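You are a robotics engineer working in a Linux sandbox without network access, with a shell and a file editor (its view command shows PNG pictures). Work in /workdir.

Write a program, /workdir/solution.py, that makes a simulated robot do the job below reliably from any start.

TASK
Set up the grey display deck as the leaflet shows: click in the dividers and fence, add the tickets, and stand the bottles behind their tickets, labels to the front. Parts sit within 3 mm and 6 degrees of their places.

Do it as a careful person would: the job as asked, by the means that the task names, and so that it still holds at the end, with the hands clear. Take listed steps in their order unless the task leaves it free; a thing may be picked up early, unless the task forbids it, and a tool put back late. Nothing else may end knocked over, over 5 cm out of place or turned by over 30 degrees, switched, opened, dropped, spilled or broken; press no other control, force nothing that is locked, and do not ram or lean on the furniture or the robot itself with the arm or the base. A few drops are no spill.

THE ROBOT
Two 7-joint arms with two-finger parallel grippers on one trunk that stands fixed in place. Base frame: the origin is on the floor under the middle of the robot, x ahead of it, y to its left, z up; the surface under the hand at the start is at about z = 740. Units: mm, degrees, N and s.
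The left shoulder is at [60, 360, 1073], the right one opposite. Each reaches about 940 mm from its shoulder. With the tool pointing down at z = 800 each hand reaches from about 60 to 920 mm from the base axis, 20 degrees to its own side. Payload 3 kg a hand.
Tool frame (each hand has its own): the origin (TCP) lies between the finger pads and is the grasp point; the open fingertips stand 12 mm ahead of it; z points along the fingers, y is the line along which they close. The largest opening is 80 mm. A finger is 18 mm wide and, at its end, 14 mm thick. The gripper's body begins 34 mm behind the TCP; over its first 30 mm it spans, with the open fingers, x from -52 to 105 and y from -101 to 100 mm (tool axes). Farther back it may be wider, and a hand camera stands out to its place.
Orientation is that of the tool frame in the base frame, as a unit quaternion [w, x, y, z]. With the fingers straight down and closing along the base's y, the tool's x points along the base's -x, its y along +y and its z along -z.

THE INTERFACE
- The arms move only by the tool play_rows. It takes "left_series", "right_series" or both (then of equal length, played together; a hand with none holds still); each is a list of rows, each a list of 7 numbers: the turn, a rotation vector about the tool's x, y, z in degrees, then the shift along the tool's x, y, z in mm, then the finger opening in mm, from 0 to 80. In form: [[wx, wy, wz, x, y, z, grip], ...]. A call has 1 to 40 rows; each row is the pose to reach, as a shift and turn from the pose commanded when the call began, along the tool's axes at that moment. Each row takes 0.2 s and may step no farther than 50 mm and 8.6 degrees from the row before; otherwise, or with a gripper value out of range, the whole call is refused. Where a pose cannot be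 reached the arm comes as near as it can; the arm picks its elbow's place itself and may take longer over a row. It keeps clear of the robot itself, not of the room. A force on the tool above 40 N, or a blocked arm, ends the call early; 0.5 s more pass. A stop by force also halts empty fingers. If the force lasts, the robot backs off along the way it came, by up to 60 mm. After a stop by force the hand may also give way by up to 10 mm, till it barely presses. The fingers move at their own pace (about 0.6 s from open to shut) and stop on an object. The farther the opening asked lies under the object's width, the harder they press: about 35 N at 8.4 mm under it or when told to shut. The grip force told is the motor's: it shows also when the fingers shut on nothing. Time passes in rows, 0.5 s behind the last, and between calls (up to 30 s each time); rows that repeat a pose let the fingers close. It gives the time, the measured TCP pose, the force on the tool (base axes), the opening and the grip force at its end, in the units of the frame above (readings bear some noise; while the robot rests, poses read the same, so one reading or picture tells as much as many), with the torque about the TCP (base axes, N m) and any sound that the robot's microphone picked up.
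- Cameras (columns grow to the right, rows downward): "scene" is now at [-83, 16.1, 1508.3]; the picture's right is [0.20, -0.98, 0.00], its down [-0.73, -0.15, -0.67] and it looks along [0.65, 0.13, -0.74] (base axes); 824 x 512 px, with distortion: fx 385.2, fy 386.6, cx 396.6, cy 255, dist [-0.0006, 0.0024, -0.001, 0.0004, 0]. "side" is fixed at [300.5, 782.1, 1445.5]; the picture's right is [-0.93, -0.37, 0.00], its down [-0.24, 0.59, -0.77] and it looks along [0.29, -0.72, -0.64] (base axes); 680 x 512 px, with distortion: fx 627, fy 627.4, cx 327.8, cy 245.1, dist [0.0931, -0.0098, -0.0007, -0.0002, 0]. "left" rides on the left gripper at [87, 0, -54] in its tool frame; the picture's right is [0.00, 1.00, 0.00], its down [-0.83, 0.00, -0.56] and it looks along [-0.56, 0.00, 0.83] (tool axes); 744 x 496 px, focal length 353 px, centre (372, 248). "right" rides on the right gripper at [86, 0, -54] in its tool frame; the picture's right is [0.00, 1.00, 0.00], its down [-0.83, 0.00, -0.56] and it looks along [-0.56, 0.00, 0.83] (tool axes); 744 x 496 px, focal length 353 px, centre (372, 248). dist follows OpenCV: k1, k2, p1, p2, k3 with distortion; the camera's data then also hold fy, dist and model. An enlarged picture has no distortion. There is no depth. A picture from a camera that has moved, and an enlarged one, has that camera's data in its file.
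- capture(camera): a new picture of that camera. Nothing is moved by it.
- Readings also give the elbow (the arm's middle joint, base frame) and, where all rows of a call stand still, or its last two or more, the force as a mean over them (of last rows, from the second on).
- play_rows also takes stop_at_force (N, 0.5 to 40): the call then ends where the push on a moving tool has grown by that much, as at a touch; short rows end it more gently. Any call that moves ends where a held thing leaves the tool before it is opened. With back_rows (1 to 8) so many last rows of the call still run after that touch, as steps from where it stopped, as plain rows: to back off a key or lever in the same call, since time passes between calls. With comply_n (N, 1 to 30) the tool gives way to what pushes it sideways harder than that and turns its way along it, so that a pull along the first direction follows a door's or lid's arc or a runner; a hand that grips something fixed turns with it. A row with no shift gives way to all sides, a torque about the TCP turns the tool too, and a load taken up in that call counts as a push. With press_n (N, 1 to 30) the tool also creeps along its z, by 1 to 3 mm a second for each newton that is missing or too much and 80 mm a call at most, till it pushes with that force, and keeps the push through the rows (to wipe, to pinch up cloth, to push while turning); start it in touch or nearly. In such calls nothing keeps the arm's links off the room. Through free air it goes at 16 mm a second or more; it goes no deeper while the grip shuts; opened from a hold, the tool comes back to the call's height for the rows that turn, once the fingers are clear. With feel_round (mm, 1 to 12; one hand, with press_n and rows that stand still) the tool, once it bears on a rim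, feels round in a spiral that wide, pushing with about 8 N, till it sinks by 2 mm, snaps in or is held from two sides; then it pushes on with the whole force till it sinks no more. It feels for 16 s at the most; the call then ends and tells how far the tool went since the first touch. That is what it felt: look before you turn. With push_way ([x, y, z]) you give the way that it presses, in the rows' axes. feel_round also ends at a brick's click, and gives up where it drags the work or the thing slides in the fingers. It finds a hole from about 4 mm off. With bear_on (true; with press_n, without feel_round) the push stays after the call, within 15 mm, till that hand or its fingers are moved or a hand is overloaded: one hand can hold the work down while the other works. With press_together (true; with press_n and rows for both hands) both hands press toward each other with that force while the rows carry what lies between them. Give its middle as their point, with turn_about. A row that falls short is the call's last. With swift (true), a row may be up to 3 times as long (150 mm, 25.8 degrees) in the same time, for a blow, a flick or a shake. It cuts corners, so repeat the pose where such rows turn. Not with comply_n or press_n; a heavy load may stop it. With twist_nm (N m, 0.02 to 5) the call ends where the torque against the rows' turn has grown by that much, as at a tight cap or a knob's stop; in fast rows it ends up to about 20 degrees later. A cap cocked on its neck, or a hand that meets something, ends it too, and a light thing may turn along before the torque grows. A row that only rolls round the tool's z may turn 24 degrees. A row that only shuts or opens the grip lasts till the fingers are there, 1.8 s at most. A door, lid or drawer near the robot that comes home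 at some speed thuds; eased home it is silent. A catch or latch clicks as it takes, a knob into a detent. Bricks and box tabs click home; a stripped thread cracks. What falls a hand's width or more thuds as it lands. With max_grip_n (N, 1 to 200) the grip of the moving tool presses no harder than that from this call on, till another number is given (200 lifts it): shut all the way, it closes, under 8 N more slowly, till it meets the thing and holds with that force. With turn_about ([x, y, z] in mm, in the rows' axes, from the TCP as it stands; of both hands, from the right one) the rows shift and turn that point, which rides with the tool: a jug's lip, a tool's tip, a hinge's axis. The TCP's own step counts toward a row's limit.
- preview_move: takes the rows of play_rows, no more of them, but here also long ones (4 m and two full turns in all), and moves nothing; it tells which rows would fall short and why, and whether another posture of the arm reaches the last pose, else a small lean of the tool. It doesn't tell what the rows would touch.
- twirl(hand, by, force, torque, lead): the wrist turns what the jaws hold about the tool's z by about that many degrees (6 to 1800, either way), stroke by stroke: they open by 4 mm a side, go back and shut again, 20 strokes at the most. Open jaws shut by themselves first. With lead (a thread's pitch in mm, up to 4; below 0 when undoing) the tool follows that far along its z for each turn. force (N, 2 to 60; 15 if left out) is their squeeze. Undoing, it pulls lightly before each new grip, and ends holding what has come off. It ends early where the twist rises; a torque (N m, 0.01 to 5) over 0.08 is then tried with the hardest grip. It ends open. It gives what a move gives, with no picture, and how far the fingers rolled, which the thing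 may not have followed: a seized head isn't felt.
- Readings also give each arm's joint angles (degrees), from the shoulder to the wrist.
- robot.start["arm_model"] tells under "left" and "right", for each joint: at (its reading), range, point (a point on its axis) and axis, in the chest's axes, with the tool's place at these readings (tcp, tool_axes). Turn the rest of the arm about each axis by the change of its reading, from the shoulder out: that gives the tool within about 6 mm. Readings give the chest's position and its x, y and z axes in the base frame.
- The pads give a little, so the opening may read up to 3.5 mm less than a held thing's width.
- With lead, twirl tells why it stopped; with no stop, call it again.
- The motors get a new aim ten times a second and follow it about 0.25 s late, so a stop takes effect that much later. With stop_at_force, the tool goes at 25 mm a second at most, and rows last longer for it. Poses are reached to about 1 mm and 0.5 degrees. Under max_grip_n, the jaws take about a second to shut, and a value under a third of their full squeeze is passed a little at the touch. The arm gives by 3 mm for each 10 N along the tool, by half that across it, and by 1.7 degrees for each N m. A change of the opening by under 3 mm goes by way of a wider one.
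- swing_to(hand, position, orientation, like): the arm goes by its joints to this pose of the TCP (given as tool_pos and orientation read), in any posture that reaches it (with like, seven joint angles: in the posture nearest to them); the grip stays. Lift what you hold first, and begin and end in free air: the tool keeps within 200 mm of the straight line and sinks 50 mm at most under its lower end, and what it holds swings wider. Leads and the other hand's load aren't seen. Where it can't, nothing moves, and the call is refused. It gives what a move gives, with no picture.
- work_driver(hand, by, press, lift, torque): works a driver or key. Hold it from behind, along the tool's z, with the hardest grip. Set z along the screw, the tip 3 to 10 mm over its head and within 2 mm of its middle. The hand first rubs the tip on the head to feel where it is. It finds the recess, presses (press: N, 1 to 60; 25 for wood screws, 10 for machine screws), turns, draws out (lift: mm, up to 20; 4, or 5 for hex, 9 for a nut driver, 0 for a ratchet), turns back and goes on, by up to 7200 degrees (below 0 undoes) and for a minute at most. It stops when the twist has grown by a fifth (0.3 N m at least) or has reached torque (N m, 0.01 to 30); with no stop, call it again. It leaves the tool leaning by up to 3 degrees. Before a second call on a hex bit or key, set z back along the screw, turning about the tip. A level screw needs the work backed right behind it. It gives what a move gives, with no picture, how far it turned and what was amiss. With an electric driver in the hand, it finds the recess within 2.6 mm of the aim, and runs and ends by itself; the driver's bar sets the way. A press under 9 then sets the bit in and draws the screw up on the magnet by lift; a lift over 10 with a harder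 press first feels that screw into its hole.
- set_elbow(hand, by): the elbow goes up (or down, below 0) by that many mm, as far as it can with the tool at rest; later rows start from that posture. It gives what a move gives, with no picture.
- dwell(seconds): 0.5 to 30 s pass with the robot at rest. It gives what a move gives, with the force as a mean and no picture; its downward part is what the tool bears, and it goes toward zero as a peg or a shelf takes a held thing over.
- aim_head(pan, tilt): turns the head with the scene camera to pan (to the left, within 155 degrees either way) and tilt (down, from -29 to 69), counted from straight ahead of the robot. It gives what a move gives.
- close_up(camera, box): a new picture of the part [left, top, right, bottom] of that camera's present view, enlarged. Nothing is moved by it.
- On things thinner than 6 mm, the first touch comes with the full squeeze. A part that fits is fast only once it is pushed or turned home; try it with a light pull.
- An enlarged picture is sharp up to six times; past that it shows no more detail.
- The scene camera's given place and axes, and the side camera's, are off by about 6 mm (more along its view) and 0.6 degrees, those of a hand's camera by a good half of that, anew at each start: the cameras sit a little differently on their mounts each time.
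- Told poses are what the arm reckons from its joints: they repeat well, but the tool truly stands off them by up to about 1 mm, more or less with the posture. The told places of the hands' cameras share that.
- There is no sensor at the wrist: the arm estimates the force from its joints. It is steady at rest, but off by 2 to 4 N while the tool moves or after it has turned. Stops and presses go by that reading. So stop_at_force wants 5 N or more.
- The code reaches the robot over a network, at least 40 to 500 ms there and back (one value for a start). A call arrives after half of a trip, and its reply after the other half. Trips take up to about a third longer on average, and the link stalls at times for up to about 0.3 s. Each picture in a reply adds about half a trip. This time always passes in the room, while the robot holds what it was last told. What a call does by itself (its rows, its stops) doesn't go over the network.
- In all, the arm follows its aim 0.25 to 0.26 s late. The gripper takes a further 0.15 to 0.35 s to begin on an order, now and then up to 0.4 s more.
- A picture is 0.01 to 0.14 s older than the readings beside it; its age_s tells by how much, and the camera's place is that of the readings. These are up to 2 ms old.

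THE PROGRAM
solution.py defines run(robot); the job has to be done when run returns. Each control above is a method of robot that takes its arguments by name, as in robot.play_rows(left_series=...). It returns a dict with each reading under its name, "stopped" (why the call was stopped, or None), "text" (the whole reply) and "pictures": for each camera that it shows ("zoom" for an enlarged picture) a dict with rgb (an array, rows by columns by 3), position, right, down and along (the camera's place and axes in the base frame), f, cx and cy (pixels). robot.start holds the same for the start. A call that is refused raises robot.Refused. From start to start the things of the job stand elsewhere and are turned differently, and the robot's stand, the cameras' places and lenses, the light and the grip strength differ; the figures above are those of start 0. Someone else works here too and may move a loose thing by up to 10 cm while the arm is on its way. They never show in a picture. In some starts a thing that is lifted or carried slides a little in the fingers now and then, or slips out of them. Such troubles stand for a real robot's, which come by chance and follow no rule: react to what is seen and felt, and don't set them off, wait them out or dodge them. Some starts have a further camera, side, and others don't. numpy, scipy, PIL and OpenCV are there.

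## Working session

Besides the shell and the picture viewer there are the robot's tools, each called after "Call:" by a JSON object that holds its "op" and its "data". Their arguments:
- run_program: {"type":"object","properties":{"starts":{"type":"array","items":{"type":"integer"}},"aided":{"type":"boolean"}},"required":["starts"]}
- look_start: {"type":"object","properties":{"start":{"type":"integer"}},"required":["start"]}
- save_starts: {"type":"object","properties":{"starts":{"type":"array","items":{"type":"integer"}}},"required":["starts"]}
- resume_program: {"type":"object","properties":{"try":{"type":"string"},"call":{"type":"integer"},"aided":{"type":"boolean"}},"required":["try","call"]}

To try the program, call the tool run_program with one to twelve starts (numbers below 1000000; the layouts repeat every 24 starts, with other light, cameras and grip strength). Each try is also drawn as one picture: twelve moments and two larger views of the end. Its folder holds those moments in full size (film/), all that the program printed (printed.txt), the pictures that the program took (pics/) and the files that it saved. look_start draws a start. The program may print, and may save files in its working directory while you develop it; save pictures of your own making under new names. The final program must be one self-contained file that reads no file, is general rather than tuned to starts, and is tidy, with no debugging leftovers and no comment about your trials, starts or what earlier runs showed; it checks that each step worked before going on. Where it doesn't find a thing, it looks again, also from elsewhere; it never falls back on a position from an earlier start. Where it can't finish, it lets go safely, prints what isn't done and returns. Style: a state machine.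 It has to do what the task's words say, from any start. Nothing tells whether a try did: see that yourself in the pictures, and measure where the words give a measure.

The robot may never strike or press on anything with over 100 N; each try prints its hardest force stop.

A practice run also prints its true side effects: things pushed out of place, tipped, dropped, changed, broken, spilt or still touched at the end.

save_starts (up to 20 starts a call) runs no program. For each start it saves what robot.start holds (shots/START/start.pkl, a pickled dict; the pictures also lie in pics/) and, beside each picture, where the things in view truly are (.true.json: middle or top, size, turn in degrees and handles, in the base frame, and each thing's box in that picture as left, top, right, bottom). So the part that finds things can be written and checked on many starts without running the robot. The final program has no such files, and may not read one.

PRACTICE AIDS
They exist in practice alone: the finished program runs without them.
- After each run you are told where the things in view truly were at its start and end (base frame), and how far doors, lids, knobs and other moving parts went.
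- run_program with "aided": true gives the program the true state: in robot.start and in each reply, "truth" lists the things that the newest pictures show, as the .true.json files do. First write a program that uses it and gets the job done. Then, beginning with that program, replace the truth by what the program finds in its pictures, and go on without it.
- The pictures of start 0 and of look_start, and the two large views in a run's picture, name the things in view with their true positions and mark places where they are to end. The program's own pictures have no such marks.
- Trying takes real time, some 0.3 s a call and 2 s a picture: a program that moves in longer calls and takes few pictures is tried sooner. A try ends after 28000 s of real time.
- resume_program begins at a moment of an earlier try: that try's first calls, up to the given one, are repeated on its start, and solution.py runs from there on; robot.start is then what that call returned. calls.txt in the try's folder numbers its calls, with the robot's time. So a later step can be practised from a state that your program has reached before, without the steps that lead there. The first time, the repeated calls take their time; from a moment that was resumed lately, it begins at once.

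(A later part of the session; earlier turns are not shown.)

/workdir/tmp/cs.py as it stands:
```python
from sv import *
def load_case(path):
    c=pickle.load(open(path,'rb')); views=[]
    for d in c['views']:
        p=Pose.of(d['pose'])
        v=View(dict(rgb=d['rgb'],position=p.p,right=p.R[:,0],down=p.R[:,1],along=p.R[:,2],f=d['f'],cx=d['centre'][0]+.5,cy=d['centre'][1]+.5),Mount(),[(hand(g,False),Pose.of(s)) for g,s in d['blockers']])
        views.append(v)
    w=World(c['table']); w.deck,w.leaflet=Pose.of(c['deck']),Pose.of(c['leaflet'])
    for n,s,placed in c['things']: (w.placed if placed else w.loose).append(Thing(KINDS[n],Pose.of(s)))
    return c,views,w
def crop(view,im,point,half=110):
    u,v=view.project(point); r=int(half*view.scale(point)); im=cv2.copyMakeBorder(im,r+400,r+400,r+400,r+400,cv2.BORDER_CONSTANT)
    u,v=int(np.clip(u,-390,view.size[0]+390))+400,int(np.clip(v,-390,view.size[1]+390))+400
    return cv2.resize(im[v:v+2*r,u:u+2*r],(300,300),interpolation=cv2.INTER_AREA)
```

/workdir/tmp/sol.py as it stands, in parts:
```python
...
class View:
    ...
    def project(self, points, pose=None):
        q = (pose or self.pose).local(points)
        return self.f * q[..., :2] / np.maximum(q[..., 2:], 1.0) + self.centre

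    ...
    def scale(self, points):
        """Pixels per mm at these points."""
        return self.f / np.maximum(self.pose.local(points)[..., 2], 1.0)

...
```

```bash
cd /workdir && cat src/a_geometry.py src/b_shapes.py
```

```text
import itertools
from dataclasses import dataclass, field
from functools import cache, cached_property

import cv2
import numpy as np
from scipy.spatial import cKDTree
from scipy.spatial.transform import Rotation

# ----------------------------------------------------------------------------
# Geometry (mm and degrees throughout)
# ----------------------------------------------------------------------------

X, Y, Z = np.eye(3)


def turn(vector):
    """Rotation matrix of a rotation vector in degrees."""
    return cv2.Rodrigues(np.radians(np.asarray(vector, float)))[0]


def turn_vector(matrix):
    return Rotation.from_matrix(matrix).as_rotvec(degrees=True)


def unit(v):
    v = np.asarray(v, float)
    return v / np.maximum(np.linalg.norm(v, axis=-1, keepdims=True), 1e-9)


def wrap(angle, period=360.0):
    return (angle + period / 2) % period - period / 2


def heading(v):
    return float(np.degrees(np.arctan2(v[1], v[0])))


def angle_between(a, b):
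    return float(np.degrees(np.arccos(np.clip(unit(a) @ unit(b), -1, 1))))


class Pose:
    """A frame: its origin p and its axes, the columns of R."""

    def __init__(self, p=(0, 0, 0), R=np.eye(3)):
        self.p, self.R = np.array(p, float), np.array(R, float)

    @staticmethod
    def level(x, y, z, yaw=0.0):
        return Pose((x, y, z), turn(Z * yaw))

    @staticmethod
    def of(six):
        return Pose(six[:3], turn(six[3:]))

    def __matmul__(self, other):
        return Pose(self.place(other.p), self.R @ other.R)

    def inverse(self):
        return Pose(-self.p @ self.R, self.R.T)

    def place(self, points):
        return np.asarray(points) @ self.R.T + self.p

    def local(self, points):
        return (np.asarray(points) - self.p) @ self.R

    def shifted(self, by):
        return Pose(self.p + by, self.R)

    def six(self):
        return np.r_[self.p, turn_vector(self.R)]

    @property
    def yaw(self):
        return heading(self.R[:, 0])

    @property
    def lean(self):
        return angle_between(self.R[:, 2], Z)


HALF_TURN = Pose.level(0, 0, 0, 180)


def solve(residuals, start, rounds=4):
    """Gauss-Newton steps on a function that returns weighted residuals."""
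    x = np.array(start, float)
    for _ in range(rounds):
        r = residuals(x)
        jacobian = np.column_stack([(residuals(x + 1e-3 * e) - r) / 1e-3 for e in np.eye(len(x))])
        x -= np.linalg.lstsq(jacobian, r, rcond=None)[0]
    return x


# ----------------------------------------------------------------------------
# Shapes of the kit
# ----------------------------------------------------------------------------

def box_distance(points, boxes):
    """Signed distance to a union of boxes, each given as (low corner, high corner)."""
    best = np.inf
    for low, high in boxes:
        d = np.maximum(np.subtract(low, points), np.subtract(points, high))
        best = np.minimum(best, np.linalg.norm(np.maximum(d, 0), axis=-1) + np.minimum(d.max(-1), 0))
    return best


def trace(corners, spacing, closed=False):
    """Points along a polyline, each followed by its direction."""
    corners = np.array(corners, float)
    ends = np.roll(corners, -1, 0) if closed else corners[1:]
    rows = []
    for a, b in zip(corners, ends):
        n = max(1, round(np.linalg.norm(b - a) / spacing))
        rows += [np.r_[a + (b - a) * (i + 0.5) / n, unit(b - a)] for i in range(n)]
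    return np.array(rows)


def rectangle(x0, x1, y0, y1, z, spacing):
    return trace([(x0, y0, z), (x1, y0, z), (x1, y1, z), (x0, y1, z)], spacing, closed=True)


class BoxShape:
    """A body made of boxes, with sample points on its sharp edges."""
    boxes, lines = [], None

    def distance(self, points):
        return box_distance(points, self.boxes)

    def edges(self, eye):
        return self.lines[:, :3], self.lines[:, 3:]

    @cached_property
    def skin(self):
        """Points on its surface, for keeping clear of it."""
        return self.lines[:, :3]

    @cached_property
    def hulls(self):
        """The corners of convex pieces that make it up."""
        return [lattice(*zip(*box)) for box in self.boxes]

    @cached_property
    def bounds(self):
        corners = np.array(self.boxes, float)
        return corners[:, 0].min(0), corners[:, 1].max(0)


def lattice(*axes):
    return np.array(list(itertools.product(*axes)), float)


class DeckShape(BoxShape):
    """Origin: middle of the front edge of the floor; x runs to the back, y to the left."""
    HEIGHT, HALF_WIDTH, DEPTH, WALL = 18.0, 112.0, 187.0, 5.6
    SIDE_START, SIDE_HEIGHT, BACK_HEIGHT = 50.4, 32.0, 52.0
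    TICKET_X, FENCE_X, DIVIDER_X, LANE, PLAY = 13.0, 42.0, 116.5, 70.75, 0.5
    FRONT_ROW_X, BACK_ROW_X = 84.0, 141.0

    def __init__(self):
        w, back, wall = self.HALF_WIDTH, self.DEPTH - self.WALL, self.WALL
        self.boxes = [((0, -w, -self.HEIGHT), (self.DEPTH, w, 0)),
                      ((back, -w, 0), (self.DEPTH, w, self.BACK_HEIGHT)),
                      ((self.SIDE_START, -w, 0), (back, wall - w, self.SIDE_HEIGHT)),
                      ((self.SIDE_START, w - wall, 0), (back, w, self.SIDE_HEIGHT))]
        slots = [(self.TICKET_X, k * self.LANE, 6, 25) for k in (-1, 0, 1)]
        slots += [(self.FENCE_X, 0, 6, 100)] + [(self.DIVIDER_X, k * self.LANE / 2, 60, 6) for k in (-1, 1)]
        lines = [rectangle(x - a - self.PLAY, x + a + self.PLAY, y - b - self.PLAY, y + b + self.PLAY, 0, 5)
                 for x, y, a, b in slots]
        lines.append(trace([(self.SIDE_START, -w, 0), (0, -w, 0), (0, w, 0), (self.SIDE_START, w, 0)], 5))
        lines += [rectangle(low[0], high[0], low[1], high[1], high[2], 8) for low, high in self.boxes[1:]]
        self.lines = np.vstack(lines)


class LeafletShape(BoxShape):
    """Origin under the middle of its lower edge; the sheet leans back, toward x."""
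    WIDTH, HEIGHT, SHEET = 420.0, 299.0, Pose((0, 0, 4.5), turn(Y * 29.7))

    def __init__(self):
        w, h = self.WIDTH / 2, self.HEIGHT
        self.lines = trace(self.SHEET.place([(0, -w, 0), (0, w, 0), (0, w, h), (0, -w, h)]), 10, closed=True)
        self.boxes = [((0, -w, 0), (h * 0.6, w, h * 0.88))]
        self.hulls = [np.vstack([self.lines[:, :3], lattice([0, 170], (-w, w), [0])])]

    def distance(self, points):
        w = self.WIDTH / 2
        return box_distance(self.SHEET.local(points), [((0, -w, 0), (3, w, self.HEIGHT))])

    @cached_property
    def skin(self):
        w = self.WIDTH / 2
        stand = lattice(np.arange(60, 181, 20), (-w, w), np.arange(0, 81, 20))
        return np.vstack([self.SHEET.place(lattice([0], np.linspace(-w, w, 22), np.linspace(0, self.HEIGHT, 16))),
                          stand])


class PlateShape(BoxShape):
    """A thin plate on a wider foot. Origin under its middle; x runs along it, z up."""
    FOOT_WIDTH, FOOT_HEIGHT, THICKNESS = 12.0, 8.0, 4.0

    def __init__(self, length, height, back_radius, front_radius):
        self.length, self.height = length, height
        a, b, t, foot = length / 2, self.FOOT_WIDTH / 2, self.THICKNESS / 2, self.FOOT_HEIGHT
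        self.boxes = [((-a, -b, 0), (a, b, foot)),
                      ((-a, -t, 0), (a - front_radius, t, height)),
                      ((-a, -t, 0), (a - 0.3 * front_radius, t, height - 0.3 * front_radius)),
                      ((-a, -t, 0), (a, t, height - front_radius))]
        arc = np.radians(np.linspace(0, 90, 6))
        outline = [(-a, foot)]
        outline += [(-a + back_radius * (1 - np.cos(s)), height - back_radius * (1 - np.sin(s))) for s in arc]
        outline += [(a - front_radius * (1 - np.sin(s)), height - front_radius * (1 - np.cos(s))) for s in arc]
        outline += [(a, foot)]
        spacing = 2 + length / 80
        lines = [trace([(x, y, z) for x, z in outline], spacing) for y in (-t, t)]
        lines += [trace([(-a, y, z), (a, y, z)], spacing) for y in (-b, b) for z in (0, foot)]
        lines += [trace([(x, -b, z), (x, b, z)], 1.5) for x in (-a, a) for z in (0, foot)]
        lines += [trace([(x, y, 1), (x, y, foot)], spacing) for x in (-a, a) for y in (-b, b)]
        self.lines, self.corners = np.vstack(lines), np.array(outline[1:-1]).reshape(2, -1, 2)
        along = np.linspace(2 - a, a - 2, 16)
        self.ridges = np.vstack([lattice(along, (-t, t), [height]), lattice(along, (-b, b), [4])])
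        slope = np.degrees(np.arctan2(b - t, height - foot))
        self.rests = [Pose()]     # standing, and lying on either face
        for side in (1, -1):
            R = turn(X * side * (90 + slope))
            self.rests.append(Pose(-R @ (0, -side * b, foot), R))

    def edges(self, eye):
        """Its sharp edges, and where the eye's rays graze its round corners."""
        lines = [self.lines]
        for corner in self.corners:
            bearings = np.unwrap(np.arctan2(*(corner - eye[::2]).T))
            lines += [trace([(corner[i, 0], y, corner[i, 1]) for y in (-1.2, 1.2)], 0.3)
                      for i in (bearings.argmin(), bearings.argmax()) if 0 < i < len(corner) - 1]
        return np.vstack(lines)[:, :3], np.vstack(lines)[:, 3:]


class BottleShape:
    """Origin in the middle of its base, z up its axis, x toward the middle of its label."""
    RADIUS, CAP_RADIUS, CAP_START, height = 24.0, 13.7, 126.5, 142.0
    LABEL_SPAN, MARK_HEIGHT = 216.0, 67.7
    BODY = np.array([(0, 20.0), (5, 24.0), (93, 24.1), (100, 22.4), (107, 20.4), (111, 17.7),
                     (115, 14.0), (119, 10.6), (126.5, 10.6)])
    bounds = np.array([-24.0, -24, 0]), np.array([24.0, 24, 142])
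    rests = [Pose(), Pose((-71, 0, 23), turn(Y * 90) @ turn(Z * 180))]     # standing, and lying

    @cached_property
    def skin(self):
        z, a = lattice([0, *range(5, 127, 11), 134, 142], np.radians(np.arange(0, 360, 24))).T
        return np.column_stack([self.radius(z) * np.cos(a), self.radius(z) * np.sin(a), z])

    @cached_property
    def hulls(self):
        return [self.skin]

    def radius(self, z):
        return np.where(z > self.CAP_START, self.CAP_RADIUS, np.interp(z, *self.BODY.T))

    def distance(self, points):
        z = points[..., 2]
        radial = np.hypot(points[..., 0], points[..., 1]) - self.radius(z)
        axial = np.maximum(-z, z - self.height)
        return np.hypot(np.maximum(radial, 0), np.maximum(axial, 0)) + np.minimum(np.maximum(radial, axial), 0)

    def edges(self, eye):
        """Its contour as seen from the eye, and the rims of its cap and base."""
        z = np.r_[np.arange(7, 119, 3.0), np.arange(128.5, 141, 2.0)]
        r, slope = self.radius(z), self.radius(z + 0.5) - self.radius(z - 0.5)
        cosine = (r + slope * (eye[2] - z)) / max(np.hypot(eye[0], eye[1]), 1.0)
        z, r, slope, cosine = (a[np.abs(cosine) < 0.97] for a in (z, r, slope, cosine))
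        points, ways = [], []
        for side in (-1, 1):
            a = np.arctan2(eye[1], eye[0]) + side * np.arccos(cosine)
            points.append(np.column_stack([r * np.cos(a), r * np.sin(a), z]))
            ways.append(unit(np.column_stack([slope * np.cos(a), slope * np.sin(a), np.ones_like(a)])))
        a = np.radians(np.arange(0, 360, 10))
        ring = np.column_stack([np.cos(a), np.sin(a), 0 * a])
        for radius, level, slopes in ((self.CAP_RADIUS - 0.5, self.height + 0.3, None), (self.CAP_RADIUS, self.CAP_START, None),
                                      (20.0, 0, (0.8, 1e3)), (self.RADIUS, 5, (0, 0.8))):
            rim, keep = ring * radius + Z * level, np.ones(len(a), bool)
            if slopes:
                facing = [((eye - rim) * (ring - s * Z)).sum(1) > 0 for s in slopes]
                keep = facing[0] != facing[1]
            points.append(rim[keep])
            ways.append(np.cross(Z, ring)[keep])
        return np.vstack(points), np.vstack(ways)


class HandShape(BoxShape):
    """The fingers, and unless left out the gripper's body, camera and wrist, in the tool frame."""
    TIP = 12.0
    BODY = [((-23, -101, -170), (23, 101, -34)), ((-52, -20, -84), (-23, 20, -41)),
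            ((68, -20, -80), (105, 20, -41)), ((23, -12, -100), (68, 12, -56)), ((-46, -46, -250), (46, 46, -100))]

    def __init__(self, opening, body=True):
        self.boxes = list(self.BODY) if body else []
        for x, thickness, z0, z1 in ((9, 14, -6, self.TIP), (10, 20, -17, -6), (11, 26, -34, -17)):
            inner, outer = opening / 2, opening / 2 + thickness
            self.boxes += [((-x, inner, z0), (x, outer, z1)), ((-x, -outer, z0), (x, -inner, z1))]

    @cached_property
    def skin(self):
        rings = [rectangle(low[0], high[0], low[1], high[1], z, 12)[:, :3]
                 for low, high in self.boxes for z in (low[2], high[2])]
        return np.vstack(self.hulls + rings)


def hand(opening, body=True):
    return hand_shape(round(opening), body)


hand_shape = cache(HandShape)
DECK, LEAFLET, BOTTLE = DeckShape(), LeafletShape(), BottleShape()
DIVIDER, FENCE, TICKET = PlateShape(120, 58, 4, 14), PlateShape(200, 32, 5, 5), PlateShape(50, 38, 1, 1)


def middle(shape, pose):
    return pose.place(np.mean(shape.bounds, axis=0))


def corners(shape, pose, margin=0.0):
    low, high = shape.bounds
    return pose.place(lattice(*zip(low - margin, high + margin)))
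```

```bash
cd /workdir && cat src/g_search.py src/gg_hunt.py tmp/exp_drop.py
```

```text
class Patch:
    """What several views show at given heights over a rectangle of the table."""
    CELL = 2.0

    def __init__(self, views, level, low, high, ignored):
        self.views, self.level, self.low = views, level, np.array(low, float)
        self.size = tuple(int(n) for n in np.subtract(high, low) / self.CELL)
        self.masks = [view.uncovered(ignored) for view in views]
        self.layers = {}

    def flatten(self, view, image, height):
        """The image laid on the level plane at this height; columns run along x and rows along y."""
        R = view.pose.R
        to_camera = np.column_stack([R[0] * self.CELL, R[1] * self.CELL,
                                     view.pose.local([*self.low, self.level + height])])
        lens = np.array([[view.f, 0, view.centre[0]], [0, view.f, view.centre[1]], [0, 0, 1]])
        flags = cv2.INTER_LINEAR | cv2.WARP_INVERSE_MAP
        return unpacked(cv2.warpPerspective(image, lens @ to_camera, self.size, flags=flags))

    def layer(self, what, height):
        """A material's share, or for "edges" their doubled direction, as a mean over the views."""
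        if (what, height) not in self.layers:
            total, count = 0, 0
            for view, mask in zip(self.views, self.masks):
                shown = cv2.erode(self.flatten(view, mask, height), np.ones((3, 3)))
                if what == "edges":
                    seen = edge_ways(self.flatten(view, view.tone, height), 0.04)
                else:
                    seen = self.flatten(view, view.colours[what], height)[..., None]
                total, count = total + seen * shown[..., None], count + shown[..., None]
            self.layers[what, height] = cv2.GaussianBlur(total / np.maximum(count, 1.5), (0, 0), 0.8)
        return self.layers[what, height]

    def along(self, what, points, yaw, ways=None):
        """The layer's mean at these points, turned by yaw, for each place of their origin."""
        cells = np.rint(points @ turn(Z * yaw).T / self.CELL).astype(int)
        reach, total = int(np.abs(cells[:, :2]).max()), np.zeros(self.size[::-1], np.float32)
        for height in np.unique(cells[:, 2]):
            layer, here = self.layer(what, height * self.CELL), cells[:, 2] == height
            if ways is not None:
                angle = 2 * np.radians(yaw + ways + 90)
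                layer = cv2.transform(layer, np.array([[np.cos(angle), np.sin(angle)]]))
            layer = cv2.copyMakeBorder(layer, reach, reach, reach, reach, cv2.BORDER_CONSTANT)
            for column, row in cells[here, :2] + reach:
                total += layer[row:row + self.size[1], column:column + self.size[0]]
        return total / len(points)

    def merit(self, kind, rest, yaw):
        paints = [self.along(material, rest.place(points), yaw) for material, points in kind.paints]
        if kind.shape is BOTTLE:
            return (paints[0] + 0.1) * (paints[1] + 0.4) * (paints[2] + 0.3)
        return (paints[0] + 0.2) * self.along("edges", rest.place(kind.shape.ridges), yaw, 0)

    def guesses(self, kind, rest, count):
        """The likeliest poses of a kind of part that rests in this way."""
        reach = np.abs(rest.place(np.vstack([points for _, points in kind.paints]))[:, :2]).max()
        period = 360 if rest.lean > 1 else 0 if kind.shape is BOTTLE else 180
        yaws = np.linspace(0, period, 1 + int(period * reach / 230), endpoint=False)
        best, best_yaw = np.full(self.size[::-1], -1.0), np.zeros(self.size[::-1])
        for yaw in yaws:
            merit = self.merit(kind, rest, yaw)
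            best_yaw[merit > best] = yaw
            best = np.maximum(best, merit)
        found = []
        for _ in range(count):
            row, column = np.unravel_index(best.argmax(), best.shape)
            x, y = self.low + self.CELL * np.array([column, row])
            found.append((best[row, column], Pose.level(x, y, self.level, best_yaw[row, column])))
            cv2.circle(best, (int(column), int(row)), int(max(reach / 2, 22) / self.CELL), -1, -1)
        return found


def showing(views, shape, pose, others):
    """The views that show a part's middle, nearest first."""
    centre = middle(shape, pose)[None]
    views = [view for view in views if view.holds(view.project(centre), 0) and not view.hidden(centre, others)]
    return sorted(views, key=lambda view: -view.scale(centre[0]))


def settle(views, shape, pose, others, span=6.0, turns=(-3, 0, 3)):
    """Fit the pose of a resting part, and tell what share of its edges the views bear out."""
    views = showing(views, shape, pose, others)[:7] or views[:len(views) == 1]
    if not views:
        return pose, 0.0
    pose = slide(views, shape, pose, span, 1.5, turns, others)[0]
    freedom = np.abs(np.array([[4, 4, 0.5], [0, 0, 3]]) @ pose.R).ravel()
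    return refine(views, shape, pose, np.where(freedom > 0.3, freedom, 0), others)


def borne_out(views, shape, pose, others):
    """The share of a part's edges that the views show at this pose, or less if one of its ends is missing."""
    matches = [Match(view, shape, pose, 1.2, others) for view in views]
    low, high = shape.bounds
    axis = (high - low).argmax()
    expected = np.concatenate([m.expected[:, axis] for m in matches])
    shown = np.concatenate([m.points[m.agreeing(pose), axis] for m in matches])
    shares = [len(shown) / max(len(expected), 20)]
    for end in (low[axis], high[axis]):
        count = (np.abs(expected - end) < 14).sum()
        shares.append(0.25 + (np.abs(shown - end) < 14).sum() / count if count > 5 else 1)
    return min(shares)


def fit_held(views, shape, meant, tool, others):
    """The pose of a held part and how well it is borne out; it counts as having slid between the pads
    only if that fits clearly better."""
    fits = [refine(views, shape, meant, (2, 1, 1, 0.7, 0.3, 0.3 * (shape is not BOTTLE)), others)[0]]
    for turns, swing in (((0,), 0.7), ((-12, -9, -6, -3, 3, 6, 9, 12), 3)):
        slid = slide(views, shape, meant, 12, 1.5, turns, others, tool.R.T[[0, 2, 1]])[0]
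        freedom = np.abs(np.array([[3, 0.7, 2], [0.7, swing, 0.5]]) @ tool.R.T @ meant.R).ravel()
        fits.append(refine(views, shape, slid, freedom, others)[0])
    shares = [borne_out(views, shape, pose, others) for pose in fits]
    doubts = [min(0.025 * steps_between(meant, pose, 3, 1.5), 0.14) for pose in fits]
    note("  fits", *["%.2f%s" % (s, (meant.inverse() @ p).six()[[0, 2, 4]]) for s, p in zip(shares, fits)])
    best = np.argmax(np.subtract(shares, doubts))
    return fits[best], shares[best]


def overlap(shape, pose, bodies):
    points = pose.place(shape.skin)
    return any(other.distance(at.local(points)).min() < 0.5 for other, at in bodies)


def find_parts(patch, kinds, known):
    """Things of these kinds (a kind may be listed twice) that a patch shows beside the known bodies."""
    guesses = [(merit, kind, level @ rest) for kind in dict.fromkeys(kinds)
               for rest in kind.shape.rests[:2 if kind.shape is BOTTLE else 1]
               for merit, level in patch.guesses(kind, rest, 2 + 2 * kinds.count(kind))]
    found, missing = [], list(kinds)
    for merit, kind, pose in sorted(guesses, key=lambda guess: -guess[0]):
        bodies = [(thing.shape, thing.pose) for thing in found]
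        if merit > 0.35 and kind in missing and not overlap(kind.shape, pose, bodies):
            pose, share = settle(patch.views, kind.shape, pose, known + bodies)
            note("  guess", kind.name, "%.2f %.2f" % (merit, share), middle(kind.shape, pose).round())
            if share > 0.42 and merit * share > 0.22:
                found.append(Thing(kind, pose))
                missing.remove(kind)
    for thing in found:
        others = known + [(other.shape, other.pose) for other in found if other is not thing]
        thing.pose, thing.sure = face(patch.views, thing.shape, thing.pose, others)
    return found


class TableMap:
    """Where the table is bare but for the known parts."""

    def __init__(self, patch, things):
        bare = (patch.layer("table", 0) > 0.4).astype(np.uint8)
        for thing in things:
            cells = (corners(thing.shape, thing.pose, 18)[:, :2] - patch.low) / patch.CELL
            cv2.fillConvexPoly(bare, cv2.convexHull(cells.astype(np.int32)), 1)
        bare = np.pad(cv2.medianBlur(bare, 5)[1:-1, 1:-1], 1)
        self.room = cv2.distanceTransform(bare, cv2.DIST_L2, 3) * patch.CELL
        self.low, self.cell = patch.low, patch.CELL

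    def bare_around(self, points):
        """How far the bare table reaches round the points."""
        return sample(self.room, (points[..., :2] - self.low) / self.cell)


class Hunt:
    """Looks for a part that may lie in any way, by the colours and edges that no known body explains.
    Many poses are handled at once, as origins p and axes R."""

    def __init__(self, views, bodies, low, high):
        self.views, self.bodies, self.low, self.high = views, bodies, low, high
        self.random = np.random.default_rng(0)
        self.masks = [view.uncovered([body for body in bodies if body[0] is not DECK]) for view in views]
        self.fields = [self.new_edges(view, mask) for view, mask in zip(views, self.masks)]

    def new_edges(self, view, mask):
        scale, free = view.scale((self.low + self.high) / 2), cv2.erode(mask, np.ones((5, 5)))
        for shape, pose in self.bodies[:1]:
            points, normals = view.outline(shape, pose)
            for uv, way in zip(view.project(pose.place(points)), normals[:, ::-1] * (1, -1) * 3.5 * scale):
                cv2.line(free, np.rint(uv - way).astype(int), np.rint(uv + way).astype(int), 0, int(2 + 2 * scale))
        edges = edge_ways(cv2.GaussianBlur(view.tone, (0, 0), 0.7 * scale), 0.025 / scale)
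        return cv2.GaussianBlur(edges * unpacked(free)[..., None], (0, 0), 1.5 * scale)

    def mean(self, world, value):
        """A value's mean over the views and over the points (last axis but one) that they show."""
        total, count = 0, 0
        for i, view in enumerate(self.views):
            uv = view.project(world)
            shown = sample(self.masks[i], uv)
            total, count = total + (shown * value(i, uv)).sum(-1), count + shown.sum(-1)
        return total / np.maximum(count, 0.55 * len(self.views) * world.shape[-2])

    def paint(self, material, world):
        return self.mean(world, lambda i, uv: sample(self.views[i].colours[material], uv))

    def edges(self, world, ways):
        def along(i, uv):
            way = unit(self.views[i].project(world + ways) - uv)
            field = sample(self.fields[i], uv)
            return field[..., 0] * (way[..., 1] ** 2 - way[..., 0] ** 2) - 2 * field[..., 1] * way.prod(-1)
        return self.mean(world, along)

    def merit(self, kind, p, R):
        def placed(points):
            return points @ R.transpose(0, 2, 1) + p[:, None]
        paints = [self.paint(material, placed(points)) for material, points in kind.paints]
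        if kind.shape is BOTTLE:
            merit = (paints[0] + 0.1) * (paints[1] + 0.4) * (paints[2] + 0.3)
        else:
            lines = kind.shape.lines[::len(kind.shape.lines) // 50]
            merit = (paints[0] + 0.3) * self.edges(placed(lines[:, :3]), lines[:, 3:] @ R.transpose(0, 2, 1))
        sunk = self.low[2] - placed(kind.shape.skin[::7])[..., 2].min(1)
        return merit * ramp(sunk, 12, 2)

    def pick(self, weights, count):
        weights = np.maximum(weights, 0) + 1e-12
        return self.random.choice(len(weights), count, p=weights / weights.sum())

    def bottle_seeds(self, kind, count):
        """Poses with the middle where the colours of body or label show, pointing any way."""
        grid = lattice(*map(np.arange, self.low, self.high, (6, 6, 6)))
        paints = [self.paint(material, grid[:, None]) for material, _ in kind.paints[:2]]
        R = Rotation.random(count, self.random).as_matrix()
        return grid[self.pick(sum(paints) ** 4, count)] - R[..., 2] * self.random.uniform(10, 100, (count, 1)), R

    def plate_seeds(self, kind, count):
        """Poses with a long edge on a line that all views agree on, rolled round that line by chance."""
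        grid = lattice(*map(np.arange, self.low, self.high, (3, 3, 3)))
        grid = grid[self.paint(kind.paints[0][0], grid[:, None]) > 0.15]
        grid = np.vstack([grid, self.low])
        planes, strength = 0, 0
        for view, field in zip(self.views, self.fields):
            edge = sample(field, view.project(grid))
            angle, size = np.arctan2(edge[:, 1], edge[:, 0]) / 2, np.hypot(*edge.T)
            way = np.column_stack([-np.sin(angle), np.cos(angle)]) @ view.pose.R.T[:2]
            normal = unit(np.cross(grid - view.pose.p, way)) * np.sqrt(size)[:, None]
            planes, strength = planes + normal[:, None] * normal[..., None], strength + size
        strong = np.argsort(-strength)[:20000]
        grid, ways = grid[strong], np.linalg.eigh(planes[strong])[1][..., 0]
        line = np.linspace(-18, 18, 7)[:, None] * ways[:, None]
        chosen = self.pick(np.maximum(self.edges(grid[:, None] + line, ways[:, None]), 0) ** 5, count)
        along = ways[chosen] * self.random.choice((-1, 1), (count, 1))
        across = unit(np.cross(along, self.random.normal(size=(count, 3))))
        R = np.stack([along, across, np.cross(along, across)], 2)
        lines = kind.shape.lines[np.abs(kind.shape.lines[:, 3]) > 0.99]
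        return grid[chosen] - (R @ self.random.choice(lines[:, :3], count)[..., None])[..., 0], R

    def climb(self, kind, p, R, spread, tries=40):
        """Each pose replaced by the best of some tries near it; best first."""
        centre, count = np.mean(kind.shape.bounds, axis=0), len(p)
        steps = self.random.normal(size=(count * tries, 6)) * (self.random.random((count * tries, 6)) < 0.5) * spread
        steps[::tries] = 0
        p, R = np.repeat(p + R @ centre, tries, 0), np.repeat(R, tries, 0)
        p = p + (R @ steps[:, :3, None])[..., 0]
        R = R @ Rotation.from_rotvec(steps[:, 3:] / (np.ptp(kind.shape.bounds, axis=0)[[2, 0, 0]] / 2)).as_matrix()
        p = p - R @ centre
        merits = self.merit(kind, p, R).reshape(count, tries)
        best = (merits.argmax(1) + tries * np.arange(count))[np.argsort(-merits.max(1))]
        return p[best], R[best]

    def find(self, kind):
        """The best pose for a part of this kind, and how well the views bear it out."""
        shape, found = kind.shape, []
        p, R = (self.bottle_seeds if shape is BOTTLE else self.plate_seeds)(kind, 24000)
        best = np.argsort(-np.concatenate([self.merit(kind, p[i::6], R[i::6])[:, None] for i in range(6)], 1).ravel())
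        p, R = p[best], R[best]
        for count, spread in ((120, 7), (90, 5), (60, 4), (40, 3), (30, 3), (20, 2), (20, 1.5)):
            p, R = self.climb(kind, p[:count], R[:count], spread)
        poses = []
        for pose in map(Pose, p, R):
            if all(np.abs(pose.place(shape.skin) - other.place(shape.skin)).max() > 8 for other in poses):
                poses.append(pose)
        for pose in poses[:4]:
            for flip in [Pose()] if shape is BOTTLE else [Pose(), Pose(Z * shape.height, turn(X * 180))]:
                fit = refine(self.views, shape, pose @ flip, (5, 5, 5, 8, 5, 5 * (shape is not BOTTLE)), self.bodies, (5, 3, 2, 1.2, 0.8))[0]
                merit = self.merit(kind, fit.p[None], fit.R[None])[0]
                found.append((merit, borne_out(self.views, shape, fit, self.bodies), fit))
        return max(found, key=lambda f: f[0] * f[1])




# practice only: let parts fall, to exercise the recovery. tmp/drops.txt: chance for plates, for bottles, last stage
CHANCES = [float(x) for x in open("/workdir/tmp/drops.txt").read().split()]
DROP = dict(rows=None, random=None, count=0)
plain_take, plain_play, plain_choose = Job.take, Arm.play, Job.choose


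def take(self):
    DROP["random"] = DROP["random"] or np.random.default_rng(int(abs(self.world.deck.p.sum() * 1000)))
    step, rng = self.step, DROP["random"]
    DROP["rows"] = None
    if step and step.failures < 1 and self.move.thing.pose.lean < 1 + 90 * (self.move.thing.shape is BOTTLE):
        if rng.random() < CHANCES[self.move.thing.shape is BOTTLE]:
            DROP["rows"], DROP["step"] = int(rng.integers(4, 36 if self.move.thing.shape is DIVIDER else 26)), step
    return plain_take(self)


def play(self, steps, **options):
    if self.held and DROP["rows"] is not None and not options and self.opening == 0:
        if DROP["rows"] < len(steps):
            i, DROP["rows"] = DROP["rows"], None
            DROP["step"].failures += 1
            rows = [[*map(float, turn_vector(s.R)), *map(float, s.p), 0.0 if k < i - 2 else self.gap + 9] for k, s in enumerate(steps[:i + 2])]
            self.link("play_rows", **{f"{self.side}_series": rows + [rows[-1]] * 3})
            note("DROP", self.held.kind.name, self.world.deck.local((self.pose @ self.hold).p))
            return dict(plain_play(self, [Pose()]), stopped="the held thing left the tool")
        DROP["rows"] -= len(steps)
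    return plain_play(self, steps, **options)


def choose(self):
    left = [s for s in self.steps if not s.done]
    return self.finish if left and left[0].stage > CHANCES[2] else plain_choose(self)


Job.take, Arm.play, Job.choose = take, play, choose
```

```bash
cd /workdir && tmp/lg 021_start21 236 470 | grep "hunt\|sight" | head -24; ls runs/021_start21/cases | tr '\n' ' '; cat tmp/t_rec.py; cat tmp/dev.py
```

```text
250 533s   hunt pine ticket 0.24 0.85 [613.2 170.3 766.8] TRUE d[-1.2  0.7  0.2] yaw 0 tilt 50/49.8
252 547s  sight 0.97 [-0.2 -0.5 -0.4 -0.1  0.5 -1.7] TRUE d[-0.6  0.7  0.1] yaw 2 tilt 50/49.8
254 548s  sight 0.97 [-0.  -0.2  0.1 -0.  -0.1  0. ] TRUE d[-0.6  0.6 -0.1] yaw 1 tilt 50/49.8
266 578s   hunt pine ticket 0.24 0.74 [615.8 169.7 773.7] TRUE d[-3.8  1.3 -7.7] yaw 179 tilt 51/139.5
268 588s  sight 0.72 [ 0.4  2.7  0.9  0.2 -1.1 -1.6] TRUE d[-5.2  1.2 -5.3] yaw 177 tilt 51/139.4
270 590s  sight 0.71 [-0.   0.1 -0.9  0.2  0.1 -2.3] TRUE d[-5.8  1.2 -6. ] yaw 175 tilt 51/139.1
283 622s   hunt pine ticket 0.35 0.63 [614.1 170.1 770.7] TRUE d[-2.1  0.9 -4.7] yaw 180 tilt 51/137.4
286 633s  sight 0.57 [ 1.1 -5.3  3.6  0.  -2.6 -2.6] TRUE d[ 1.3  0.6 -6.6] yaw 176 tilt 51/137.4
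288 635s  sight 0.56 [-0.3  0.1 -0.1  0.   1.5  3.7] TRUE d[ 1.1  0.4 -6.6] yaw -180 tilt 51/137.3
301 663s   hunt pine ticket 0.35 0.68 [614.9 170.1 769.6] TRUE d[-2.9  0.9 -3.6] yaw 180 tilt 51/135.4
303 674s  sight 0.61 [-0.2  0.1 -2.6  0.   0.7  0.2] TRUE d[-7.4  0.9 -5.8] yaw -179 tilt 51/135.4
305 676s  sight 0.79 [-0.   1.3  0.6  0.   0.1 -0.3] TRUE d[-7.9  0.9 -4.5] yaw -179 tilt 51/135.4
317 707s   hunt pine ticket 0.27 0.74 [617.2 169.7 772.6] TRUE d[-5.2  1.3 -6.6] yaw 179 tilt 51/131.3
320 721s  sight 0.79 [ 0.3 -0.5  2.8  0.2 -1.4 -2.7] TRUE d[-2.8  1.4 -5.1] yaw 176 tilt 51/131.3
322 722s  sight 0.49 [-0.1  0.1  3.4  0.   0.7 -1. ] TRUE d[-0.2  1.3 -2.8] yaw 176 tilt 51/131.2
334 754s   hunt pine ticket 0.35 0.65 [614.4 170.1 770.1] TRUE d[-2.4  0.9 -4.1] yaw 180 tilt 51/134.6
336 766s  sight 0.62 [ 0.1 -1.9  6.2 -0.   0.4  0.1] TRUE d[-0.1  0.9 -0.8] yaw -180 tilt 51/134.6
338 767s  sight 0.55 [ 0.1  0.7 -1.8  0.  -0.7 -1.6] TRUE d[-1.8  1.1 -1.6] yaw 179 tilt 51/134.6
352 800s   hunt pine ticket 0.26 0.75 [619.5 170.1 768.5] TRUE d[-7.5  0.9 -2.5] yaw 180 tilt 51/113.6
354 815s  sight 0.59 [-0.9 -2.7  6.7  0.   0.2  0.4] TRUE d[-0.4  1.7 -2.3] yaw -180 tilt 51/113.6
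356 817s  sight 0.78 [-0.   0.3 -1.4  0.  -0.2 -0.5] TRUE d[-1.7  1.8 -2.5] yaw 180 tilt 51/113.6
372 852s   hunt pine ticket 0.32 0.67 [614.3 170.3 768.2] TRUE d[-2.3  0.7 -2.2] yaw 178 tilt 52/142.3
375 865s  sight 0.71 [ 0.6  2.  -4.   0.4 -1.9 -1.2] TRUE d[-6.2  0.7 -4.3] yaw 176 tilt 52/142.3
377 867s  sight 0.54 [ 0.3 -2.   2.2  0.3 -1.3 -1.6] TRUE d[-3.2  1.  -3.8] yaw 174 tilt 52/142.2
131.pkl 203.pkl 250.pkl 266.pkl 283.pkl 301.pkl 317.pkl 334.pkl 352.pkl 372.pkl 390.pkl 410.pkl 429.pkl 446.pkl 455.pkl 464.pkl 59.pkl 82.pkl from cs import *
import time,types
class Rob:
    start=pickle.load(open('/workdir/shots/0/start.pkl','rb'))
def setup(f):
    c,views,w=load_case(f); k=KINDS[c['missing'][0]]
    link=Link(Rob); arms=[Arm(link,w,s) for s in('left','right')]; arms[0].other,arms[1].other=arms[::-1]
    run=f.split('/cases/')[0] if '/runs/' in f else '/workdir/runs/'+os.path.basename(f)[:-4]
    st=pickle.load(open(sorted(glob.glob(run+'/states/*'))[0],'rb'))
    w.map=TableMap.__new__(TableMap); w.map.__dict__.update(st['map'])
    return c,views,w,k,arms
def show(m):
    if not m: return 'NONE'
    t=m.thing.pose@m.grasp.entry
    s=f"{m.arm.side} cost {m.cost:.1f} g{m.grasp.pose.p} skew {m.grasp.skew} slack {m.grasp.slack:.0f} tilt {180-t.lean:.0f} -> {m.target.p.round()} by {(m.target.p-m.thing.pose.p).round()} yaw {m.target.yaw:.0f} lean {m.target.lean:.0f}"
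    if m.relay:
        s+=f"\n      relay apart {hands_apart(m.grasp,m.relay.grasp):.0f} g{m.relay.grasp.pose.p} tilt {180-m.relay.grasp.pose.lean:.0f} -> {m.relay.target.p.round()}"
        for x in (m,m.relay):
            tool=m.target@x.grasp.pose; q,st=x.arm.chain.inverse([tool]); s+=f"\n      {x.arm.side} z{tool.R[:,2]} x{tool.R[:,0]} q{q[0].round()} {st}"
    return s
if __name__=='__main__':
  for f in sys.argv[1:] or sorted(glob.glob('/workdir/tmp/cases/*.pkl')):
    c,views,w,k,arms=setup(f)
    pose=Hunt(views,w.bodies(),c['centre']-(170,170,0),c['centre']+(170,170,110)).find(k)[2]
    t=Thing(k,w.at_rest(k.shape,pose)); w.loose.append(t)
    step=[s for s in leaflet_steps(['pine','whitener','rose']) if s.kind is k and not any(np.linalg.norm(p.pose.p-(w.deck@s.place).p)<5 for p in w.placed)][0]
    t0=time.process_time(); pl=Planner(w,arms,t,w.deck@step.place); m=pl.next_move() or pl.shove()
    print(f[-22:],k.name,middle(k.shape,t.pose),'%.1f'%t.pose.lean,'%.1fs'%(time.process_time()-t0)); print('  ',show(m))


# ---- development harness (not part of the final program) ----
import os, pickle, time, traceback
KINDS = {k.name: k for k in [DIVIDER_KIND, FENCE_KIND, *TICKET_KINDS.values(), *BOTTLE_KINDS.values()]}


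class Logged:
    def __init__(self, robot, count=0):
        self.robot, self.start, self.Refused, self.count = robot, robot.start, robot.Refused, count
        self.file, self.t, self.pics = open("trace.txt", "w"), robot.start["time_s"], 0
        self.truth, self.truths = [], {}
        self.cpu = time.process_time()

    def __getattr__(self, name):
        def call(**kw):
            cpu = time.process_time() - self.cpu
            self.count += 1
            try:
                r = getattr(self.robot, name)(**kw)
            except self.Refused as e:
                self.file.write(f"{self.count} {name} REFUSED {e}\n")
                self.cpu = time.process_time()
                raise
            side = "left" if "left_series" in kw else "right" if "right_series" in kw else kw.get("hand")
            self.t = r.get("time_s", self.t)
            if r.get("truth") and r.get("pictures"):
                self.truth = [t for t in getattr(self, "truth", []) if self.t - t["t"] < 1.5] + [dict(t, t=self.t) for t in r["truth"]]
                self.truths = getattr(self, "truths", {})
                self.truths[self.count] = r["truth"]
                pickle.dump(self.truths, open("truths.pkl", "wb"))
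            line = f"{self.count} {self.t:.0f}s cpu{cpu:.1f} {name}"
            if side and f"{side}_tool_pos" in r:
                w, *xyz = r[f"{side}_orientation"]
                R = Rotation.from_quat([*xyz, w]).as_matrix()
                rows = kw.get(side + "_series", [])
                line += f" {side[0]} n{len(rows)} p{np.round(r[side + '_tool_pos'], 1)} z{np.round(R[:, 2] * 100).astype(int)} q{np.round(r[side + '_joint angles']).astype(int)} f{np.round(r[side + '_force']).astype(int)} gap {r[side + '_finger_gap']}"
                line += " " + " ".join(f"{k}={v}" for k, v in kw.items() if k in ("stop_at_force", "press_n", "feel_round"))
                extra = [l for l in r["text"].split("\n") if not l.startswith(("left", "right", "time_s", "chest", "head pan", "stops so far")) and l.strip()]
                line += " | " + " ".join(extra)[:400]
            else:
                line += f" {kw.get('camera', '')}"
            self.file.write(line + "\n")
            self.file.flush()
            self.cpu = time.process_time()
            return r
        return call


def dump(job):
    w = job.world
    things = w.loose + w.placed
    state = dict(table=w.table, deck=w.deck.six(), leaflet=w.leaflet.six(), n_loose=len(w.loose),
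                 things=[(t.kind.name, t.pose.p, t.pose.R, t.sure) for t in things], map=dict(w.map.__dict__),
                 mounts=[c.mount.error.six() for c in [job.head] + [a.camera for a in job.arms]],
                 head=(job.head.lens.told.p, job.head.lens.told.R),
                 opening=[a.opening for a in job.arms], missing=[k.name for k in job.missing],
                 lanes=[s.kind.name.split()[0] for s in job.steps[3:6]], step=job.steps.index(job.step) if job.step else None,
                 steps=[(s.done, s.failures, things.index(s.thing) if s.thing in things else None) for s in job.steps],
                 readings={k: v for k, v in job.link.readings.items() if k != "pictures"})
    os.makedirs("states", exist_ok=True)
    pickle.dump(state, open(f"states/{job.link.robot.count}.pkl", "wb"))


def restore(job, state):
    w = job.world
    w.table, w.deck, w.leaflet = state["table"], Pose.of(state["deck"]), Pose.of(state["leaflet"])
    things = [Thing(KINDS[n], Pose(p, R), s) for n, p, R, s in state["things"]]
    w.loose, w.placed = things[:state["n_loose"]], things[state["n_loose"]:]
    w.map = TableMap.__new__(TableMap)
    w.map.__dict__.update(state["map"])
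    for c, e in zip([job.head] + [a.camera for a in job.arms], state["mounts"]):
        c.mount.error = Pose.of(e)
    for a, o in zip(job.arms, state["opening"]):
        a.opening = o
    job.missing = [KINDS[n] for n in state["missing"]]
    job.steps = leaflet_steps(state["lanes"])
    for s, (done, failures, i) in zip(job.steps, state["steps"]):
        s.done, s.failures, s.thing = done, failures, None if i is None else things[i]
    job.step = None if state["step"] is None else job.steps[state["step"]]


def note(*a):
    robot = NOW[0]
    text = " ".join(str(x) for x in a)
    robot.file.write(f"    # {text}\n")
    LOG.write(f"{robot.count} {robot.t:.0f}s {text}\n")
    LOG.flush()


def TRUE(thing, pose):
    """truth minus estimate: centre (base axes), yaw; true tilt and estimated lean"""
    words = thing.kind.name.split()
    same = [t for t in getattr(NOW[0], "truth", []) if all(w in t["name"] for w in words) and "centre" in t]
    if not same:
        return ""
    c = middle(thing.shape, pose)
    t = min(same[::-1], key=lambda t: np.linalg.norm(t["centre"] - c))
    yaw = wrap(t["yaw"] - pose.yaw - (90 if thing.shape in (BOTTLE, DIVIDER) else 0), 180 if thing.shape is FENCE else 360)
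    return f"TRUE d{np.array(t['centre']) - c} yaw {yaw:.0f} tilt {t['tilt']}/{pose.lean:.1f}"


NOW, LOG = [None], None


def run(robot):
    global LOG
    np.set_printoptions(suppress=True, precision=1, linewidth=150)
    LOG = open("log.txt", "w")
    resumed = robot.start["time_s"] > 1
    path = open("/workdir/tmp/resume.txt").read().strip() if resumed else None
    NOW[0] = Logged(robot, int(os.path.basename(path)[:-4]) if resumed else 0)
    job = Job(NOW[0])
    choose = job.choose
    job.PATIENCE = int(open('/workdir/tmp/patience.txt').read())

    def choose_and_dump():
        dump(job)
        return choose()
    choose_and_dump.__name__ = "choose"
    job.choose = choose_and_dump
    t0 = time.time()
    try:
        if resumed:
            restore(job, pickle.load(open(path, "rb")))
            job.run(job.choose)
        else:
            job.run(job.find_deck)
    finally:
        note("END real %.0f s cpu %.0f s" % (time.time() - t0, time.process_time()))


def save_case(job, views, centre, path):
    w = job.world
    pickle.dump(dict(views=[dict(rgb=v.rgb, pose=v.pose.six(), f=v.f, centre=v.centre,
                                 blockers=[(s.boxes[-1][1][1] * -2, p.six()) for s, p in v.blockers]) for v in views],
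                     table=w.table, deck=w.deck.six(), leaflet=w.leaflet.six(), centre=centre,
                     things=[(t.kind.name, t.pose.six(), t in w.placed) for t in w.loose + w.placed],
                     missing=[k.name for k in job.missing], truth=list(NOW[0].truth) if NOW[0] else []), open(path, "wb"))


plain_look_round = Job.look_round


def look_round_and_save(self, centre, *a, **k):
    views = plain_look_round(self, centre, *a, **k)
    os.makedirs("cases", exist_ok=True)
    save_case(self, views, centre, f"cases/{NOW[0].count}.pkl")
    return views


Job.look_round = look_round_and_save
```

```bash
cd /workdir/tmp && cat cs.py common.py | head -90; cat > view_case.py <<'EOF'
from cs import *
import cv2
def crop(v, centre, r=75, size=400):
    uv=v.project(np.array([centre]))[0]; s=v.scale(np.array(centre))*r
    M=np.array([[size/2/s,0,size/2-uv[0]*size/2/s],[0,size/2/s,size/2-uv[1]*size/2/s]])
    return cv2.warpAffine(np.ascontiguousarray(v.rgb),M,(size,size),flags=cv2.INTER_CUBIC)
if __name__=='__main__':
    centre=np.array([float(x) for x in sys.argv[1].split(',')]); rows=[]
    for f in sys.argv[2:]:
        c,views,w=load_case(f)
        ims=[crop(v,centre[:3],centre[3] if len(centre)>3 else 75,320) for v in views]
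        ims+= [np.zeros_like(ims[0])]*(4-len(ims))
        rows.append(np.hstack(ims[:4]))
    cv2.imwrite('/workdir/tmp/case.png',np.vstack(rows)[...,::-1])
EOF
python view_case.py 613,170,767,55 ../runs/021_start21/cases/{250,266,352,410}.pkl
```

```text
from sv import *
def load_case(path):
    c=pickle.load(open(path,'rb')); views=[]
    for d in c['views']:
        p=Pose.of(d['pose'])
        v=View(dict(rgb=d['rgb'],position=p.p,right=p.R[:,0],down=p.R[:,1],along=p.R[:,2],f=d['f'],cx=d['centre'][0]+.5,cy=d['centre'][1]+.5),Mount(),[(hand(g,False),Pose.of(s)) for g,s in d['blockers']])
        views.append(v)
    w=World(c['table']); w.deck,w.leaflet=Pose.of(c['deck']),Pose.of(c['leaflet'])
    for n,s,placed in c['things']: (w.placed if placed else w.loose).append(Thing(KINDS[n],Pose.of(s)))
    return c,views,w
def crop(view,im,point,half=110):
    u,v=view.project(point); r=int(half*view.scale(point)); im=cv2.copyMakeBorder(im,r+400,r+400,r+400,r+400,cv2.BORDER_CONSTANT)
    u,v=int(np.clip(u,-390,view.size[0]+390))+400,int(np.clip(v,-390,view.size[1]+390))+400
    return cv2.resize(im[v:v+2*r,u:u+2*r],(300,300),interpolation=cv2.INTER_AREA)
import json,cv2,numpy as np
np.set_printoptions(suppress=True,linewidth=160)
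def load(path):
    d=json.load(open(path+'.json'))
    d={k:(np.array(v) if isinstance(v,list) else v) for k,v in d.items()}
    d['rgb']=cv2.imread(path+'.png')[...,::-1].copy()
    return d
def ray(p,u,v):
    d=p['along']+p['right']*(u-p['cx'])/p['f']+p['down']*(v-p['cy'])/p['f']
    return d/np.linalg.norm(d)
def onz(p,u,v,z):
    d=ray(p,u,v); return p['position']+d*(z-p['position'][2])/d[2]
def draw(view,items,name=None,scale=1):
    im=np.clip(view.rgb,0,255).astype(np.uint8)[...,::-1].copy()
    if scale!=1: im=cv2.resize(im,None,fx=scale,fy=scale,interpolation=cv2.INTER_CUBIC)
    for shape,pose in items:
        P,n=view.outline(shape,pose)
        for u,v in (view.project(pose.place(P))+0.5)*scale-0.5: cv2.circle(im,(int(round(u*4)),int(round(v*4))),4,(0,255,255),-1,cv2.LINE_AA,2)
    if name: cv2.putText(im,name,(4,16),0,0.55,(0,255,0),2)
    return im
def sheet(ims,cols,out,w=744):
    ims=[cv2.resize(i,(w,w*2//3),interpolation=cv2.INTER_AREA) for i in ims]
    while len(ims)%cols: ims.append(np.zeros_like(ims[0]))
    cv2.imwrite(out,np.vstack([np.hstack(ims[i:i+cols]) for i in range(0,len(ims),cols)]))
def truth_pose(t):
    from sol import Pose,turn,Z,X,Y,DIVIDER,FENCE,TICKET,BOTTLE
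    n=t['name']; c=np.array(t['centre'],float)
    kind='pine' if 'pine' in n else 'rose' if 'rose' in n else 'whitener' if 'whitener' in n else ''
    if 'divider' in n: return 'divider',DIVIDER,Pose.level(c[0],c[1],c[2]-29,t['yaw']-90)
    if 'fence' in n: return 'fence',FENCE,Pose.level(c[0],c[1],c[2]-16,t['yaw'])
    if 'ticket' in n: return kind+' ticket',TICKET,Pose.level(c[0],c[1],c[2]-19,t['yaw'])
    if 'bottle' in n and 'small' in n:
        R=turn(Z*(t['yaw']-90)) if t['tilt']<40 else turn(Z*(t['yaw']+90))@turn(Y*90)@turn(Z*180)
        return kind+' bottle',BOTTLE,Pose(c-R[:,2]*71,R)
    return None,None,None
```

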